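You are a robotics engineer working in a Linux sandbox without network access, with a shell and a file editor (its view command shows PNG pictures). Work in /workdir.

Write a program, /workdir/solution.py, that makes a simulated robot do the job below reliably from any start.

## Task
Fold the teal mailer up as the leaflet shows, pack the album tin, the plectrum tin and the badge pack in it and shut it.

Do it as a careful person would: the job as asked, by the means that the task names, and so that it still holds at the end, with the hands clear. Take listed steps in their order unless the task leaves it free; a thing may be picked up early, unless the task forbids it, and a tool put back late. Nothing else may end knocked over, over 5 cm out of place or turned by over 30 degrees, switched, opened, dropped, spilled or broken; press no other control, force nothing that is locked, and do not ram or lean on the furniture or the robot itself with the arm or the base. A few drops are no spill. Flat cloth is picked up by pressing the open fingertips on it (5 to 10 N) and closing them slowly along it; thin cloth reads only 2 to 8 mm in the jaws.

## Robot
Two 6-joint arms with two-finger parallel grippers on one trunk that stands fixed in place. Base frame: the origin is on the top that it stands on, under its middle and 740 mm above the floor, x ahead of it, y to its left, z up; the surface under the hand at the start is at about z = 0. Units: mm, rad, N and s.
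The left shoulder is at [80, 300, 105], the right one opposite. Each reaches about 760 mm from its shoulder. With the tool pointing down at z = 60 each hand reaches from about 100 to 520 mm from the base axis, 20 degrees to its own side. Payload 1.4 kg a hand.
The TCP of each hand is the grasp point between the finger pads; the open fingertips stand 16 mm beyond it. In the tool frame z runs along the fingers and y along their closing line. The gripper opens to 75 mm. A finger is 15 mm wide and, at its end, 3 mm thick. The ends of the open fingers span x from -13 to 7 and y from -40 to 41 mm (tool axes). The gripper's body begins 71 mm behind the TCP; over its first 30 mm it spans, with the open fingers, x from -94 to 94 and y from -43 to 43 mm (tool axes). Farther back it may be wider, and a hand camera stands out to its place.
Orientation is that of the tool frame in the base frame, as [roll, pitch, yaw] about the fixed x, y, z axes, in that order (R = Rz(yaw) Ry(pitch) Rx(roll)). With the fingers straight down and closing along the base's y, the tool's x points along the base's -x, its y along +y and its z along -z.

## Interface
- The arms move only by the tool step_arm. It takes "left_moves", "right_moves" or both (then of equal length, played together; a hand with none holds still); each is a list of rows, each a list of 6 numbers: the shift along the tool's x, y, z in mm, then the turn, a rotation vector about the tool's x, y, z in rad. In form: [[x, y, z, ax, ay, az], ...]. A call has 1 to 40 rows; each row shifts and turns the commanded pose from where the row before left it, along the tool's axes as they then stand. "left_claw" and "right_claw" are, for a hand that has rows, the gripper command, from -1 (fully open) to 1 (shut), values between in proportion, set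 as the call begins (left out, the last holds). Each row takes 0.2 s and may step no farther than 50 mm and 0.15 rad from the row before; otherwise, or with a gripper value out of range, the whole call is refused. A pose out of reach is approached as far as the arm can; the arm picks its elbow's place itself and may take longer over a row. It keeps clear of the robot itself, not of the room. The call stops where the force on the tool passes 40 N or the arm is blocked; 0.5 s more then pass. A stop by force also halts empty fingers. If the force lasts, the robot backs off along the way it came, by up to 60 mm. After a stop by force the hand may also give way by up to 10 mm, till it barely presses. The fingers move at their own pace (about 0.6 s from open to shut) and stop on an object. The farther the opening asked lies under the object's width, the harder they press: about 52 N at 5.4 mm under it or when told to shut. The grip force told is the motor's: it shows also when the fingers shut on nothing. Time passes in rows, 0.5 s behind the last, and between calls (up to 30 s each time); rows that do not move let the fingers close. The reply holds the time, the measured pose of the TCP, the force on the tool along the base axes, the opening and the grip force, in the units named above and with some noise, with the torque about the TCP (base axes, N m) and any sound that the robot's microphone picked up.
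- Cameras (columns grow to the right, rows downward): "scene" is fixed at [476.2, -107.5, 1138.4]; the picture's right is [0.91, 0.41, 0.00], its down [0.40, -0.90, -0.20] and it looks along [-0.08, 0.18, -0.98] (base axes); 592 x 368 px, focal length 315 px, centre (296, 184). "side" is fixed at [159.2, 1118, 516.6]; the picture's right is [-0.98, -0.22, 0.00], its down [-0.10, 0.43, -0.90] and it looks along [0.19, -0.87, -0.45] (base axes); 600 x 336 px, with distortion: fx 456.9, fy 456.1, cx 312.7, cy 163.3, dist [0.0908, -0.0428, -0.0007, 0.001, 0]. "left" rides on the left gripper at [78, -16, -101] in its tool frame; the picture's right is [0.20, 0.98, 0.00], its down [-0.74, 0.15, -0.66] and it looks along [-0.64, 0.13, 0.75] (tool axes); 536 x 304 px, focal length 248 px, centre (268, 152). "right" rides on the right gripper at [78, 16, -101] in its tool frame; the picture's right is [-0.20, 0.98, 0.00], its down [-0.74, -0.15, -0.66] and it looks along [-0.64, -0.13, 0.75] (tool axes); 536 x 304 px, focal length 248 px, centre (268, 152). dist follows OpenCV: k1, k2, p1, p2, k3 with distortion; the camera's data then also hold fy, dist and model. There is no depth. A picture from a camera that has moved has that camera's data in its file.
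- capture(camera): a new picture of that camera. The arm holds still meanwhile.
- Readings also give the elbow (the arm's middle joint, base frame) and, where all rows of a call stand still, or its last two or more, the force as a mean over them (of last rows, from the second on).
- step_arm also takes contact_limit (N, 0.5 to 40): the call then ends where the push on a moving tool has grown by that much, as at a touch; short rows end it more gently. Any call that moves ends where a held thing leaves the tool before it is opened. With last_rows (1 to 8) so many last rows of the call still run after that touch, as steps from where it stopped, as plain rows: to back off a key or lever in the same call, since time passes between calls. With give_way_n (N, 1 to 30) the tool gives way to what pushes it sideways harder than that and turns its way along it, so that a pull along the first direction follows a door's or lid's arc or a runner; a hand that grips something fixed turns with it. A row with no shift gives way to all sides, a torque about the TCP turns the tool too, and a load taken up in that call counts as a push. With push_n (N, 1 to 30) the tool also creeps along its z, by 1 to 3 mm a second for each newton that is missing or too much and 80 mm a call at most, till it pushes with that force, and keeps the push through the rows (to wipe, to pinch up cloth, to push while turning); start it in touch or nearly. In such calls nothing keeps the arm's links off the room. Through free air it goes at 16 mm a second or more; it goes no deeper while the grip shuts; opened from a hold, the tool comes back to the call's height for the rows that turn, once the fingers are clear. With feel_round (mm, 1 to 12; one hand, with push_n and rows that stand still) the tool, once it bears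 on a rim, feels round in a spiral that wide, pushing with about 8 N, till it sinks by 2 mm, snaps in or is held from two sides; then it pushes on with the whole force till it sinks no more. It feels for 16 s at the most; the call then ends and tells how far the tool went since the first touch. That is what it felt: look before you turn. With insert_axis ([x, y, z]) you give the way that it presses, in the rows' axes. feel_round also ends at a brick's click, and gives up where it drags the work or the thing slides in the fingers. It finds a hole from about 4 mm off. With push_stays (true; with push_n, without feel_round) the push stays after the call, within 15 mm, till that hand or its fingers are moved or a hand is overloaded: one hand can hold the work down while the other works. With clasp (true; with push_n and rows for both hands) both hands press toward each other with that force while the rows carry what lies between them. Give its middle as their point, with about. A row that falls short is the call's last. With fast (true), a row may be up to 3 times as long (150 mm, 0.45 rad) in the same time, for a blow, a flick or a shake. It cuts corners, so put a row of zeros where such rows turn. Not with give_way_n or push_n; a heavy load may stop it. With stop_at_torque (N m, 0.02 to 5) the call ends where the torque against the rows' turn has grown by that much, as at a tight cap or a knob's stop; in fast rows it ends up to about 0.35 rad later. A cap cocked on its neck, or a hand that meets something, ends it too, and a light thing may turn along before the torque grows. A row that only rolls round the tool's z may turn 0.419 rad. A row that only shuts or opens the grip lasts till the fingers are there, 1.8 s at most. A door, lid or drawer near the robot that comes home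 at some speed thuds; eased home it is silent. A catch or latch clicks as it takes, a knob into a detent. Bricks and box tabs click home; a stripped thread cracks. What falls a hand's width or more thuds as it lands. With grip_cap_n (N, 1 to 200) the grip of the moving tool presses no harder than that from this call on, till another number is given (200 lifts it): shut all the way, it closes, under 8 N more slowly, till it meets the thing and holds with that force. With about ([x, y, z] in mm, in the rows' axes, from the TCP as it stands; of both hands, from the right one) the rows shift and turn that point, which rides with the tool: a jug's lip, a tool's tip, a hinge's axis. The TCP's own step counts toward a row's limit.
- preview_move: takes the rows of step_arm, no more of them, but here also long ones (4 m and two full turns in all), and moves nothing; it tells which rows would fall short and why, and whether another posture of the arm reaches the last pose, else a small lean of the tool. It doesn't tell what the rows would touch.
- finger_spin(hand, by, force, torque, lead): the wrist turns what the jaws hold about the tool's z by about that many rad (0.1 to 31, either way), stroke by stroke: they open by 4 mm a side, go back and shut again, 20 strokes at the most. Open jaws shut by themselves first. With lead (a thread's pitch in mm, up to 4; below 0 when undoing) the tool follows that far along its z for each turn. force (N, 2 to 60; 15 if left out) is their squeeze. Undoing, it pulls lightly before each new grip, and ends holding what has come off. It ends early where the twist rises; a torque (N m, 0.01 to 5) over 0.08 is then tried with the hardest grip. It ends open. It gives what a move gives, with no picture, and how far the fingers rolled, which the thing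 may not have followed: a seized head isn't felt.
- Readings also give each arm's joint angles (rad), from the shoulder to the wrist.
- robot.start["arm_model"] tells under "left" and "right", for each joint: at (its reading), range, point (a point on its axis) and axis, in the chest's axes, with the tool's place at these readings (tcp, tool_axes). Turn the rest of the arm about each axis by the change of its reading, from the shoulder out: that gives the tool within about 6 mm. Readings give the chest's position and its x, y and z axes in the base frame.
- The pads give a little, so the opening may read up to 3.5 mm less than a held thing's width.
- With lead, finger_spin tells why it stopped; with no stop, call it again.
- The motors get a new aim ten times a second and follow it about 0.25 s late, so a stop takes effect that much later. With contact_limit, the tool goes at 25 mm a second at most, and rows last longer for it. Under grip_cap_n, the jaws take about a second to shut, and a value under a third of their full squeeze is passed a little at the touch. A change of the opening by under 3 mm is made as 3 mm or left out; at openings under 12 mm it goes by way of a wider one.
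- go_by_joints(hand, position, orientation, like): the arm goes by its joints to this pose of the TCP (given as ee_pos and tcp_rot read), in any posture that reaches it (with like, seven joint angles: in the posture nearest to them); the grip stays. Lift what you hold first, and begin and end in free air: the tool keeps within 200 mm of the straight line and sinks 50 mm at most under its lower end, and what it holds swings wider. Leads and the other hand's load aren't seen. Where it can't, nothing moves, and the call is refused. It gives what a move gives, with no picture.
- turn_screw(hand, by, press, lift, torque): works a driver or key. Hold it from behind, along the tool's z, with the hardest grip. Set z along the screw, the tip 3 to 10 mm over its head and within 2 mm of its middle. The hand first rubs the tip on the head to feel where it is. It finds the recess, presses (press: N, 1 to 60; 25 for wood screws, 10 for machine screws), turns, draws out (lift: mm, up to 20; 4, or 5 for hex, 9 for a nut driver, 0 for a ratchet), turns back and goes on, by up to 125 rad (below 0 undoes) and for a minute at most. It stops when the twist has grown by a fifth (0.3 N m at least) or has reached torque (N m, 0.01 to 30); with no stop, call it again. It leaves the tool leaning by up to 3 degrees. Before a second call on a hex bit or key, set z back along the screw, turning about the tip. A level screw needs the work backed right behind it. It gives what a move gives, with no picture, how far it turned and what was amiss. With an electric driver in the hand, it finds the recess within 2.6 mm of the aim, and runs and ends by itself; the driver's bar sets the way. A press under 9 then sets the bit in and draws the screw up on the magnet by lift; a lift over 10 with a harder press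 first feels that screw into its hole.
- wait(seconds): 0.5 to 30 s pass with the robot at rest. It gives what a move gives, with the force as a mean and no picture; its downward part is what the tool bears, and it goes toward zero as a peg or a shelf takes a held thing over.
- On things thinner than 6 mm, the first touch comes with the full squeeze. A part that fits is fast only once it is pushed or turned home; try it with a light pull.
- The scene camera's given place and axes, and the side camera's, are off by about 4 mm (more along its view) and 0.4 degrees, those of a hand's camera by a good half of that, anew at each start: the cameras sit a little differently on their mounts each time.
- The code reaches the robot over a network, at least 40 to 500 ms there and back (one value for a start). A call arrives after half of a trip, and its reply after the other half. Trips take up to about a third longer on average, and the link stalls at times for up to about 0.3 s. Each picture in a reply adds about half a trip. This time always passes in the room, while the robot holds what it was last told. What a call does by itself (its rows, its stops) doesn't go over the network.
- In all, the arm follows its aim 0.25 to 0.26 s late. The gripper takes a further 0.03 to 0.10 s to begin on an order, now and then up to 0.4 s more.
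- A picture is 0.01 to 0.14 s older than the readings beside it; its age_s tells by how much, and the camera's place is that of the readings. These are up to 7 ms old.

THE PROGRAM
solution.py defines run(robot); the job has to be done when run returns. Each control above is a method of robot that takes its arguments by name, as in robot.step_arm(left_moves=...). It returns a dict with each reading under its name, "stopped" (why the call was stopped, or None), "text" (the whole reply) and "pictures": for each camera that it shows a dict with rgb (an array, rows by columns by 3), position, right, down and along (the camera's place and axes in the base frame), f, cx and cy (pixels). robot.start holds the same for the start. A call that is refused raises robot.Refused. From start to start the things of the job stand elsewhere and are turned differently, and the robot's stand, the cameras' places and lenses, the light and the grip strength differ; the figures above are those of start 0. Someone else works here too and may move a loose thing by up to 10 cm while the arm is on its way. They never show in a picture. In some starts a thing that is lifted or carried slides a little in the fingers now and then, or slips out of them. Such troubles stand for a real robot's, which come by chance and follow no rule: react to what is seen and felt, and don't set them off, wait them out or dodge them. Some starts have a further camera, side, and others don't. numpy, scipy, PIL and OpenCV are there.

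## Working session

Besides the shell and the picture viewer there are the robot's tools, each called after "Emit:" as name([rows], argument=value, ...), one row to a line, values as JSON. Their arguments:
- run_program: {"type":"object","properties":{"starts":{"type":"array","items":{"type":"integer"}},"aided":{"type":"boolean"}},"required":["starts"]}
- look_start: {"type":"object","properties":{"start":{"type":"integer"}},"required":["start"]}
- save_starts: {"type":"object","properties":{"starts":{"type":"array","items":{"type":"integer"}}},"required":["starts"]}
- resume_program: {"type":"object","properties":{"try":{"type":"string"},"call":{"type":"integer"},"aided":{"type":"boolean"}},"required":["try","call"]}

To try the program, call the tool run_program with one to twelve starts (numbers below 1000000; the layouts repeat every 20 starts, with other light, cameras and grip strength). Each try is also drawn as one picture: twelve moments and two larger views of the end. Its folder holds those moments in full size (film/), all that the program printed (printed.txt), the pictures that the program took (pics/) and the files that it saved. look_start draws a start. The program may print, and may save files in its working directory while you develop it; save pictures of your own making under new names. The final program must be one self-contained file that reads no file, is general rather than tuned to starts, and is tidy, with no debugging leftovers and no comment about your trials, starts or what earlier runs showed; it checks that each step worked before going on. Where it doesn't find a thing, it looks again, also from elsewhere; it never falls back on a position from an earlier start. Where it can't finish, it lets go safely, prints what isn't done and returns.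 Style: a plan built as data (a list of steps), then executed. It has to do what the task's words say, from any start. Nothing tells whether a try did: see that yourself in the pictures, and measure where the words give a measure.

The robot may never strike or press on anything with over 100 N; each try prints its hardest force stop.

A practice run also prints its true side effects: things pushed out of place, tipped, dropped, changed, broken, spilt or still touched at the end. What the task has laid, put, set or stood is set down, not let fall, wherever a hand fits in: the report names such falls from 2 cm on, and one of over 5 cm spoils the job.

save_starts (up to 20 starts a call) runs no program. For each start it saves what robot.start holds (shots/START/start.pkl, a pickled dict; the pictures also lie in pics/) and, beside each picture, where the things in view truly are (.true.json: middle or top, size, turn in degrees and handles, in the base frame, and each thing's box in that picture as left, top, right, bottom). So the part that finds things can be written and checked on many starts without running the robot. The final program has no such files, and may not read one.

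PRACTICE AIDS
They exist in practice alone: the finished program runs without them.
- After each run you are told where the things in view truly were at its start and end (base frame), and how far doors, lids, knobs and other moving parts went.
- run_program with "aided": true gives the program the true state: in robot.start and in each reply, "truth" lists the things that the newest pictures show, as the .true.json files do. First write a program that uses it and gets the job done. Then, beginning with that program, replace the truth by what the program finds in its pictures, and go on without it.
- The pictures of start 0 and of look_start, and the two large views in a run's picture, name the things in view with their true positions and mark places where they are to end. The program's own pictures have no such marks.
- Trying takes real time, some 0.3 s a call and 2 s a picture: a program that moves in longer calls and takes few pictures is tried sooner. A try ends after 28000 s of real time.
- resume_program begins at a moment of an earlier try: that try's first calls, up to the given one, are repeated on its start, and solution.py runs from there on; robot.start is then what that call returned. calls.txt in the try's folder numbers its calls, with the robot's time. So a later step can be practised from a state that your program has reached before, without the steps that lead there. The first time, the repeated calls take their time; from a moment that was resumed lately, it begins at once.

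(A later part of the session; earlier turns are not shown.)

```bash
cd /workdir; for s in 242 243 247; do echo "=== $s"; n=$(grep -m1 'pack the album' runs/071_start$s/log.txt | cut -d' ' -f1); SKIP='vantage  |go_home>travel|LOOK|>grip' W=210 ./L 071_start$s $n 9999; done
```

```text
=== 242
368 let_go  r[47,-61,105] e[0,-3,0] F[0,-2,-4] 
368 ## pack the album tin t=642 F=89 B=88 T=17 lFE=90 lBE=90 lO=90 lW=80 lI=99 rFE=90 rBE=90 rO=90 rW=80 rI=99 @311,-26,0,-91 17:29
371    PICK album tin 1 album[397,175,8|91] plect[397,-26,8|-90] badge[398,60,8|-89]
373 take_aim>travel  r[395,120,91] e[0,0,2] F[0,-2,-1] w75.1/0 
374    AIM album tin [393. 182.   8.] 91 worth 15 album[397,175,8|91] plect[397,-26,8|-90] badge[398,60,8|-89]
375 pick  r[391,171,5] e[-2,-2,1] F[1,-1,2] w75.1/0 
377 pick  r[391,171,43] e[-3,-2,-3] F[1,0,-3] 
377    TIGHT right {'other': -51, 'front': 36} [269. -24. 132.]
381    DROP album tin 26 36 album[179,-64,8|68] plect[397,-26,8|-90] badge[398,60,8|-89]
382 approach>travel  r[158,-74,109] e[158,-34,-9] F[0,-1,-1] 
382 !! Trying to pack the album tin: emulated: the held thing left the tool.
385    CALL go_by_joints right
390    PICK album tin 1 album[178,-63,8|67] plect[396,-26,8|-91] badge[398,60,8|-90]
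391    TIGHT right {'chair': 6, 'right front ear': 37} [ 191. -177.  103.]
392 take_aim>travel  r[157,-115,88] e[1,0,0] F[-1,1,0] w74.4/0 NEAR:rfore-chair6 
393    AIM album tin [178. -59.   8.] -112 worth 14 album[178,-63,8|67] plect[396,-26,8|-91] badge[398,60,8|-90]
394 pick  r[176,-68,3] e[1,0,-1] F[0,-1,2] w74.4/0 NEAR:rfore-chair-1 
396 pick  r[177,-70,45] e[2,-3,-1] F[-1,0,-4] NEAR:rfore-chair1 
397 approach>travel  r[1,-41,112] e[1,-1,-3] F[5,-2,-3] 
400 set_down  r[1,4,6] e[0,0,0] F[0,-1,3] 
402 pack  r[-1,-36,112] e[-1,-1,-2] F[1,0,-3] 
402 ## pack the plectrum tin t=693 F=89 B=89 T=17 lFE=90 lBE=90 lO=90 lW=80 lI=99 rFE=90 rBE=90 rO=90 rW=80 rI=99 @312,-26,0,-91 17:31
405    PICK plectrum tin 1 album[-1,8,11|90] plect[396,-27,8|-91] badge[398,59,8|-90]
407 take_aim>travel  r[394,-80,91] e[0,0,2] F[1,2,1] w75.1/0 
408    AIM plectrum tin [394. -22.   8.] -90 worth 15 album[-1,8,11|90] plect[396,-27,8|-91] badge[398,59,8|-90]
409 pick  r[392,-32,4] e[-2,-1,0] F[1,-1,2] w68.1/0 
411 pick  r[393,-32,44] e[-1,-1,-2] F[-1,0,-3] 
414    DROP plectrum tin 14 28 album[-1,8,11|90] plect[287,-45,8|-71] badge[398,59,8|-90]
415 approach>travel  r[262,-44,130] e[262,-4,15] F[1,-2,0] 
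415 !! Trying to pack the plectrum tin: emulated: the held thing left the tool.
418    CALL go_by_joints right
423    PICK plectrum tin 12 album[-1,8,11|90] plect[287,-46,8|-71] badge[398,58,8|-90]
425 take_aim>travel  r[294,-69,89] e[0,1,-1] F[1,1,1] w74.7/0 
426    AIM plectrum tin [285. -43.   8.] 111 worth 15 album[-1,8,11|90] plect[287,-46,8|-71] badge[398,58,8|-90]
427 pick  r[283,-41,4] e[-1,-1,0] F[1,2,2] w67.7/0 
429 pick  r[282,-41,45] e[-1,-1,-1] F[1,0,-3] 
431 put_in_row>travel  r[394,178,43] e[0,-2,1] F[-2,-5,-1] 
432 put_in_row>set_down  r[396,180,5] e[1,0,2] F[0,2,4] 
434 put_in_row  r[395,150,87] e[0,1,-3] F[-2,-4,-3] 
435    PICK plectrum tin 1 album[-1,8,11|90] plect[397,174,8|-91] badge[398,58,8|-90]
437 take_aim>travel  r[396,122,87] e[1,2,-1] F[2,4,2] w75.1/0 
438    AIM plectrum tin [395. 179.   8.] -91 worth 15 album[-1,8,11|90] plect[397,174,8|-91] badge[398,58,8|-90]
439 pick  r[393,171,3] e[-2,0,-1] F[1,0,3] w68.1/0 
441 pick  r[393,169,42] e[-1,-1,-4] F[0,1,-4] 
442 approach>travel  r[1,-38,113] e[1,-1,-2] F[-3,1,1] 
445 set_down  r[1,5,21] e[1,0,-1] F[0,-1,1] 
447 pack  r[-1,-34,113] e[-1,-1,-2] F[0,0,-2] 
447 ## pack the badge pack t=754 F=89 B=89 T=17 lFE=90 lBE=90 lO=90 lW=80 lI=99 rFE=90 rBE=90 rO=90 rW=80 rI=99 @313,-26,0,-90 17:32
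450    PICK badge pack 1 album[0,8,11|91] plect[3,9,27|-89] badge[399,57,8|-90]
452 take_aim>travel  r[399,1,90] e[0,0,1] F[2,1,2] w75.1/0 
453    AIM badge pack [397.  61.   8.] 91 worth 15 album[0,8,11|91] plect[3,9,27|-89] badge[399,57,8|-90]
454 pick  r[395,50,2] e[-2,-2,-2] F[0,0,1] w65.1/0 
456 pick  r[396,52,44] e[-2,0,-2] F[1,0,-2] 
459    DROP badge pack 24 34 album[0,8,11|91] plect[3,9,27|-89] badge[53,-128,8|-24]
460 approach>travel  r[58,-121,109] e[58,-82,-5] F[2,-2,-1] 
460 !! Trying to pack the badge pack: emulated: the held thing left the tool.
463    CALL go_by_joints right
468    PICK badge pack 1 album[-1,8,11|91] plect[2,9,27|-89] badge[53,-128,8|-24]
469    TIGHT right {'chair': -4, 'upper': 11} [ 162. -136.  103.]
470 !! Trying to pack the badge pack: there is no room for the right hand.
477    PICK badge pack 1 album[-1,8,11|91] plect[2,9,27|-89] badge[53,-128,8|-24]
478    TIGHT right {'chair': -4, 'upper': 11} [ 162. -136.  103.]
479 !! Trying to pack the badge pack: there is no room for the right hand.
486    PICK badge pack 1 album[-1,8,11|91] plect[2,9,27|-89] badge[53,-128,8|-24]
487    TIGHT right {'chair': -4, 'upper': 11} [ 162. -136.  103.]
488 !! Trying to pack the badge pack: there is no room for the right hand.
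488 ## END t=797 cpu=70 F=89 B=89 T=17 lFE=90 lBE=90 lO=90 lW=80 lI=99 rFE=90 rBE=90 rO=90 rW=80 rI=99 @313,-26,0,-90
=== 243
373 let_go  r[50,-60,107] e[1,-1,1] F[1,-1,-2] 
373 ## pack the album tin t=729 F=89 B=88 T=21 lFE=90 lBE=90 lWg=-6 lO=90 lW=81 lI=98 rFE=90 rBE=90 rO=90 rW=81 rI=98 @309,-29,0,-91 17:31
376    PICK album tin 1 album[404,169,8|-92] plect[401,-44,8|-91] badge[401,57,8|89]
378 take_aim>travel  r[400,116,86] e[2,-2,-3] F[0,-3,-1] w75.1/0 B=89
379    AIM album tin [400. 178.   8.] -92 worth 15 album[404,169,8|-92] plect[401,-44,8|-91] badge[401,57,8|89]
380 pick  r[398,168,4] e[-1,-1,0] F[1,0,4] w74.8/0 
382 pick  r[399,167,42] e[0,-2,-4] F[-1,-3,-3] 
382    TIGHT right {'other': -50, 'tuck': 33} [268. -25. 130.]
386    DROP album tin 26 36 album[198,-14,8|-90] plect[401,-44,8|-91] badge[401,57,8|89]
387 approach>travel  r[178,-28,157] e[178,11,41] F[0,2,1] 
387 !! Trying to pack the album tin: emulated: the held thing left the tool.
390    CALL go_by_joints right
395    PICK album tin 12 album[198,-14,8|-90] plect[400,-45,8|-91] badge[401,56,8|89]
397 take_aim>travel  r[195,-38,91] e[-1,-1,1] F[-1,3,2] w75.1/0 
398    AIM album tin [196. -11.   8.] 90 worth 15 album[198,-14,8|-90] plect[400,-45,8|-91] badge[401,56,8|89]
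399 pick  r[197,-8,4] e[1,0,0] F[0,0,2] w75.1/0  @311,-30,0,-89
401 pick  r[196,-9,44] e[1,-1,-2] F[1,0,-3] 
403 put_in_row>travel  r[395,175,42] e[0,-2,-1] F[-2,-6,-2] rWg=-2 @313,-32,0,-87
404 put_in_row>set_down  r[397,177,7] e[2,0,2] F[0,1,2] 
406 put_in_row  r[395,146,88] e[0,-1,-2] F[0,1,-3] 
407    PICK album tin 1 album[400,170,8|-90] plect[400,-45,8|-91] badge[401,56,8|89]
409 take_aim>travel  r[403,123,89] e[1,2,0] F[1,5,1] w75.1/0 
410    AIM album tin [395. 179.   8.] 91 worth 15 album[400,170,8|-90] plect[400,-45,8|-91] badge[401,56,8|89]
411 pick  r[393,169,4] e[-2,0,0] F[1,2,2] w75.1/0 
413 pick  r[393,168,41] e[-2,-1,-5] F[1,-1,-2] 
414 approach>travel  r[-1,-43,113] e[-2,-4,-2] F[3,-2,-2] 
417 set_down  r[1,4,7] e[1,0,1] F[-1,0,1]  @315,-32,0,-88
419 pack  r[-1,-36,113] e[-1,-1,-2] F[-2,3,-1] T=20
419 ## pack the plectrum tin t=815 F=89 B=89 L=-2 T=20 lFE=90 lBE=90 lWg=-6 lO=90 lW=81 lI=98 rFE=90 rBE=90 rWg=-2 rO=90 rW=81 rI=98 @315,-32,0,-88 17:33
422    PICK plectrum tin 1 album[4,7,11|-92] plect[396,-66,8|-94] badge[400,35,8|86]
424 take_aim>travel  r[394,-119,92] e[2,0,3] F[0,2,1] w75.1/0 
425    AIM plectrum tin [391. -56.   8.] -93 worth 15 album[4,7,11|-92] plect[396,-66,8|-94] badge[400,35,8|86]
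426 pick  r[389,-66,3] e[-2,-1,-1] F[0,-1,3] w67.9/0 
428 pick  r[389,-65,45] e[-2,0,-1] F[1,0,-3] 
431    DROP plectrum tin 20 29 album[4,7,11|-92] plect[141,-204,8|128] badge[400,35,8|86]
432 approach>travel  r[62,-70,123] e[62,-30,8] F[1,0,-1] 
432 !! Trying to pack the plectrum tin: emulated: the held thing left the tool.
435    CALL go_by_joints right
440    PICK plectrum tin 12 album[4,6,11|-92] plect[141,-204,8|128] badge[400,34,8|86]
442 take_aim>travel  r[139,-198,93] e[1,0,-1] F[-2,3,2] w74.8/0 
443    AIM plectrum tin [ 141. -201.    8.] 129 worth 9 album[4,6,11|-92] plect[141,-204,8|128] badge[400,34,8|86]
444 pick  r[142,-203,4] e[0,-1,0] F[0,1,4] w67.9/0 
446 pick  r[143,-202,45] e[0,1,-1] F[1,-1,-3] 
447 !! Trying to pack the plectrum tin: the right hand cannot reach [ 490. -420.   47.].
451 !! Trying to pack the plectrum tin: the right hand cannot put down what it holds.
455 !! Trying to pack the plectrum tin: the right hand cannot put down what it holds.
455 ## END t=862 cpu=87 F=89 B=89 L=-2 T=20 lFE=90 lBE=90 lWg=-6 lO=90 lW=81 lI=98 rFE=90 rBE=90 rO=90 rW=81 rI=98 @315,-32,0,-88
=== 247
381 let_go  r[50,-61,104] e[0,-2,-2] F[0,0,-3]  stops so far: 1, the hardest at 40 N
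381 ## pack the album tin t=712 F=89 B=89 T=21 lFE=90 lBE=90 lO=90 lW=80 lI=99 rFE=90 rBE=90 rO=90 rW=81 rI=99 @317,-15,0,-89 17:31
384    PICK album tin 1 album[390,176,8|-89] plect[396,-18,8|-89] badge[393,71,8|90]
386 take_aim>travel  r[395,114,88] e[-2,1,-1] F[-1,-3,-1] w75.0/0  stops so far: 1, the hardest at 40 N
387    AIM album tin [396. 175.   8.] -90 worth 15 album[390,176,8|-89] plect[396,-18,8|-89] badge[393,71,8|90]
388 pick  r[396,167,4] e[0,1,0] F[2,4,1] w75.0/0  stops so far: 1, the hardest at 40 N
390 pick  r[394,166,41] e[-2,0,-5] F[0,-1,-2]  stops so far: 1, the hardest at 40 N
393    DROP album tin 18 29 album[181,-28,8|-91] plect[396,-18,8|-89] badge[393,71,8|90]
394 approach>travel  r[173,-45,109] e[173,-7,-7] F[1,1,-2]  stops so far: 1, the hardest at 40 N
394 !! Trying to pack the album tin: emulated: the held thing left the tool.
397    CALL go_by_joints right
402    PICK album tin 12 album[180,-28,8|-91] plect[395,-19,8|-89] badge[392,70,8|90]
404 take_aim>travel  r[181,-56,90] e[-1,2,0] F[0,2,2] w74.8/0  stops so far: 1, the hardest at 40 N
405    AIM album tin [184. -32.   8.] -92 worth 15 album[180,-28,8|-91] plect[395,-19,8|-89] badge[392,70,8|90]
406 pick  r[183,-29,3] e[-1,0,-1] F[1,-3,2] w74.8/0  stops so far: 1, the hardest at 40 N
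408 pick  r[184,-29,42] e[1,0,-4] F[0,0,-4]  stops so far: 1, the hardest at 40 N
410 put_in_row>travel  r[402,172,42] e[2,0,0] F[-3,-6,-2]  stops so far: 1, the hardest at 40 N
411 put_in_row>set_down  r[403,173,5] e[3,0,1] F[2,3,2]  stops so far: 1, the hardest at 40 N
413 put_in_row  r[401,141,86] e[0,-1,-4] F[-1,-1,-3]  stops so far: 1, the hardest at 40 N
414    PICK album tin 1 album[397,175,8|-89] plect[395,-19,8|-89] badge[392,70,8|90]
416 take_aim>travel  r[404,118,88] e[1,2,0] F[1,4,2] w75.0/0  stops so far: 1, the hardest at 40 N
417    AIM album tin [402. 175.   8.] 90 worth 15 album[397,175,8|-89] plect[395,-19,8|-89] badge[392,70,8|90]
418 pick  r[400,166,5] e[-3,1,1] F[1,0,3] w75.0/0  stops so far: 1, the hardest at 40 N
420 pick  r[400,166,41] e[-2,0,-5] F[2,4,-1]  stops so far: 1, the hardest at 40 N
421 approach>travel  r[-1,-40,116] e[-1,-2,-1] F[4,-3,-2]  stops so far: 1, the hardest at 40 N
424 set_down  r[2,4,7] e[2,-1,-1] F[4,-3,1]  @320,-16,0,-89 stops so far: 1, the hardest at 40 N
426 pack  r[1,-33,114] e[1,1,-3] F[0,2,-3] L=-2 stops so far: 1, the hardest at 40 N
426 ## pack the plectrum tin t=786 F=89 B=89 L=-2 T=20 lFE=90 lBE=90 lO=90 lW=80 lI=99 rFE=90 rBE=90 rO=90 rW=81 rI=99 @321,-16,0,-89 17:33
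429    PICK plectrum tin 1 album[-3,7,11|-89] plect[395,-22,8|-89] badge[392,67,8|90]
431 take_aim>travel  r[400,-82,89] e[0,0,1] F[1,2,2] w75.0/0  stops so far: 1, the hardest at 40 N
432    AIM plectrum tin [398. -25.   8.] 90 worth 15 album[-3,7,11|-89] plect[395,-22,8|-89] badge[392,67,8|90]
433 pick  r[399,-35,4] e[1,-1,0] F[1,0,2] w68.0/0  stops so far: 1, the hardest at 40 N
435 pick  r[397,-35,45] e[-1,-1,-1] F[0,-1,-4]  stops so far: 1, the hardest at 40 N
438    DROP plectrum tin 16 24 album[-3,7,11|-89] plect[175,-184,8|131] badge[392,67,8|90]
439 approach>travel  r[80,-90,114] e[80,-50,-2] F[2,-1,-1]  stops so far: 1, the hardest at 40 N
439 !! Trying to pack the plectrum tin: emulated: the held thing left the tool.
442    CALL go_by_joints right
447    PICK plectrum tin 12 album[-3,7,11|-89] plect[176,-184,8|131] badge[393,67,8|90]
449 take_aim>travel  r[162,-172,94] e[-3,-1,0] F[-1,2,1] w74.8/0  stops so far: 1, the hardest at 40 N
450    AIM plectrum tin [ 180. -188.    8.] 130 worth 2 album[-3,7,11|-89] plect[176,-184,8|131] badge[393,67,8|90]
451 pick  r[173,-180,3] e[0,-1,-1] F[2,-3,0] w68.0/0 NEAR:rcam-own1  stops so far: 1, the hardest at 40 N
453 pick  r[173,-179,46] e[1,0,0] F[-1,0,-3] NEAR:rcam-own1  stops so far: 1, the hardest at 40 N
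455 put_in_row>travel  r[400,175,42] e[-1,1,0] F[-1,-8,-2]  stops so far: 1, the hardest at 40 N
455 !! Trying to pack the plectrum tin: the right hand cannot reach [ 490. -420.    9.].
458 put_in_row>travel  r[400,175,43] e[-1,1,1] F[-1,-7,-1]  stops so far: 1, the hardest at 40 N
461 put_in_row>travel  r[400,175,43] e[-1,1,1] F[-1,-7,-2]  stops so far: 1, the hardest at 40 N
461 !! Trying to pack the plectrum tin: the right hand cannot put down what it holds.
464 put_in_row>travel  r[400,175,43] e[-1,1,1] F[-2,-7,-2]  stops so far: 1, the hardest at 40 N
467 put_in_row>travel  r[400,176,43] e[-1,1,1] F[-2,-7,-1]  stops so far: 1, the hardest at 40 N
467 !! Trying to pack the plectrum tin: the right hand cannot put down what it holds.
467 ## END t=856 cpu=77 F=89 B=89 T=20 lFE=90 lBE=90 lO=90 lW=80 lI=99 rFE=90 rBE=90 rO=90 rW=81 rI=99 @321,-15,0,-89
```

```bash
cd /workdir; sed -n '/^def spot/,/^def far_edge/p' src/c_view.py; grep -n "KINDS\|THICK\|class Item" -A0 src/a_geom.py src/c_view.py | head -30; sed -n '/^class Item/,/^def /p' src/c_view.py src/a_geom.py | head -50
```

```text
def spot(view, name, rests_at=0, paleness=1):
    """The thing as this view shows it, lying flat at that height, or None. Glare may make it paler."""
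    kind = KINDS[name]
    hue, saturation, value = cv2.split(cv2.cvtColor(cv2.blur(view.rgb, (2, 2), anchor=(0, 0)).astype(np.float32) / 255,
                                                    cv2.COLOR_RGB2HSV))
    mask = (np.abs(wrap(hue - kind.hue)) < kind.spread) & (saturation > kind.saturation / paleness)
    mask &= value > (.1 if paleness == 1 else .4)
    lettering = 2 * int(np.clip(18 * view.f / view.place[2], 3, 7)) + 1
    mask = cv2.morphologyEx(mask.astype(np.uint8), cv2.MORPH_CLOSE, np.ones((lettering, lettering)))
    found = []
    for blob in cv2.findContours(mask, cv2.RETR_EXTERNAL, cv2.CHAIN_APPROX_SIMPLE)[0]:
        hull = cv2.convexHull(blob)[:, 0]
        flat = view.on_plane(hull + .5, rests_at + THICK * .7)[:, :2].astype(np.float32)
        middle, (along, across), yaw = cv2.minAreaRect(flat)
        if .4 < along * across / (kind.length * kind.width) < 2.2 and ((TABLE[0] < middle) & (middle < TABLE[1])).all():
            shape = cv2.fillConvexPoly(np.zeros_like(mask), hull, 1)
            if mask[shape > 0].mean() > .6:
                found += [fit_item(view, shape, name, vec(*middle, yaw + turn), rests_at) for turn in (0, 90)]
    overlap, item = max(found, key=lambda pair: pair[0], default=(0, None))
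    if overlap > (.72 if paleness == 1 else .8):
        return item
    return spot(view, name, rests_at, 1.7) if paleness == 1 else None


def fit_item(view, shape, name, guess, rests_at):
    """Lays the thing's silhouette on a coloured shape, and tells what share of the two is common."""
    evidence = view.evidence(shape > 0)
    evidence[(evidence < 0) & (cv2.dilate(shape, np.ones((3, 3))) > 0)] = -.3

    def item(pose):
        return Item(name, (*pose[:2], rests_at + THICK / 2), pose[2])

    def picture(pose):
        hull = view.outline(item(pose).corners()) - .5
        hull += (hull.mean(0) - hull) * .5 / np.abs(hull - hull.mean(0)).max(0)
        return evidence[cv2.fillConvexPoly(np.zeros_like(shape), (hull * 8).round().astype(np.int32), 1, shift=3) > 0]
    pose, score = guess, picture(guess).sum()
    for step in (6, 6, 4, 3, 2, 2, 1, 1):
        for change in np.vstack([np.eye(3), -np.eye(3)]) * step:
            trial = picture(pose + change).sum()
            if trial > score:
                pose, score = pose + change, trial
    under = picture(pose)
    unseen = (under == 0).sum() + 2 * max(cv2.contourArea(view.outline(item(pose).corners())) - len(under), 0)
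    return (under > 0).sum() / (shape.sum() - under[under < 0].sum() + .3 * unseen), item(pose)
src/c_view.py:180:THICK = 16
--
src/c_view.py:182:KINDS = {'album tin': Kind(95, 56, 0, 14, .5), 'plectrum tin': Kind(75, 48, 44, 14, .58),
--
src/c_view.py:187:class Item:
--
src/c_view.py:189:        self.name, self.kind, self.centre, self.yaw = name, KINDS[name], vec(*centre), yaw
--
src/c_view.py:193:        return Slab(rect(-length, length, -width, width), THICK), rz(self.yaw), self.centre
--
src/c_view.py:197:        return signs * (self.kind.length, self.kind.width, THICK) @ rz(self.yaw).T + self.centre
--
src/c_view.py:202:    kind = KINDS[name]
--
src/c_view.py:212:        flat = view.on_plane(hull + .5, rests_at + THICK * .7)[:, :2].astype(np.float32)
--
src/c_view.py:230:        return Item(name, (*pose[:2], rests_at + THICK / 2), pose[2])
class Item:
    def __init__(self, name, centre, yaw):
        self.name, self.kind, self.centre, self.yaw = name, KINDS[name], vec(*centre), yaw

    def slab(self):
        length, width = self.kind.length / 2, self.kind.width / 2
        return Slab(rect(-length, length, -width, width), THICK), rz(self.yaw), self.centre

    def corners(self):
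        signs = np.array([(x, y, z) for x in (-.5, .5) for y in (-.5, .5) for z in (-.5, .5)])
        return signs * (self.kind.length, self.kind.width, THICK) @ rz(self.yaw).T + self.centre


def spot(view, name, rests_at=0, paleness=1):
```

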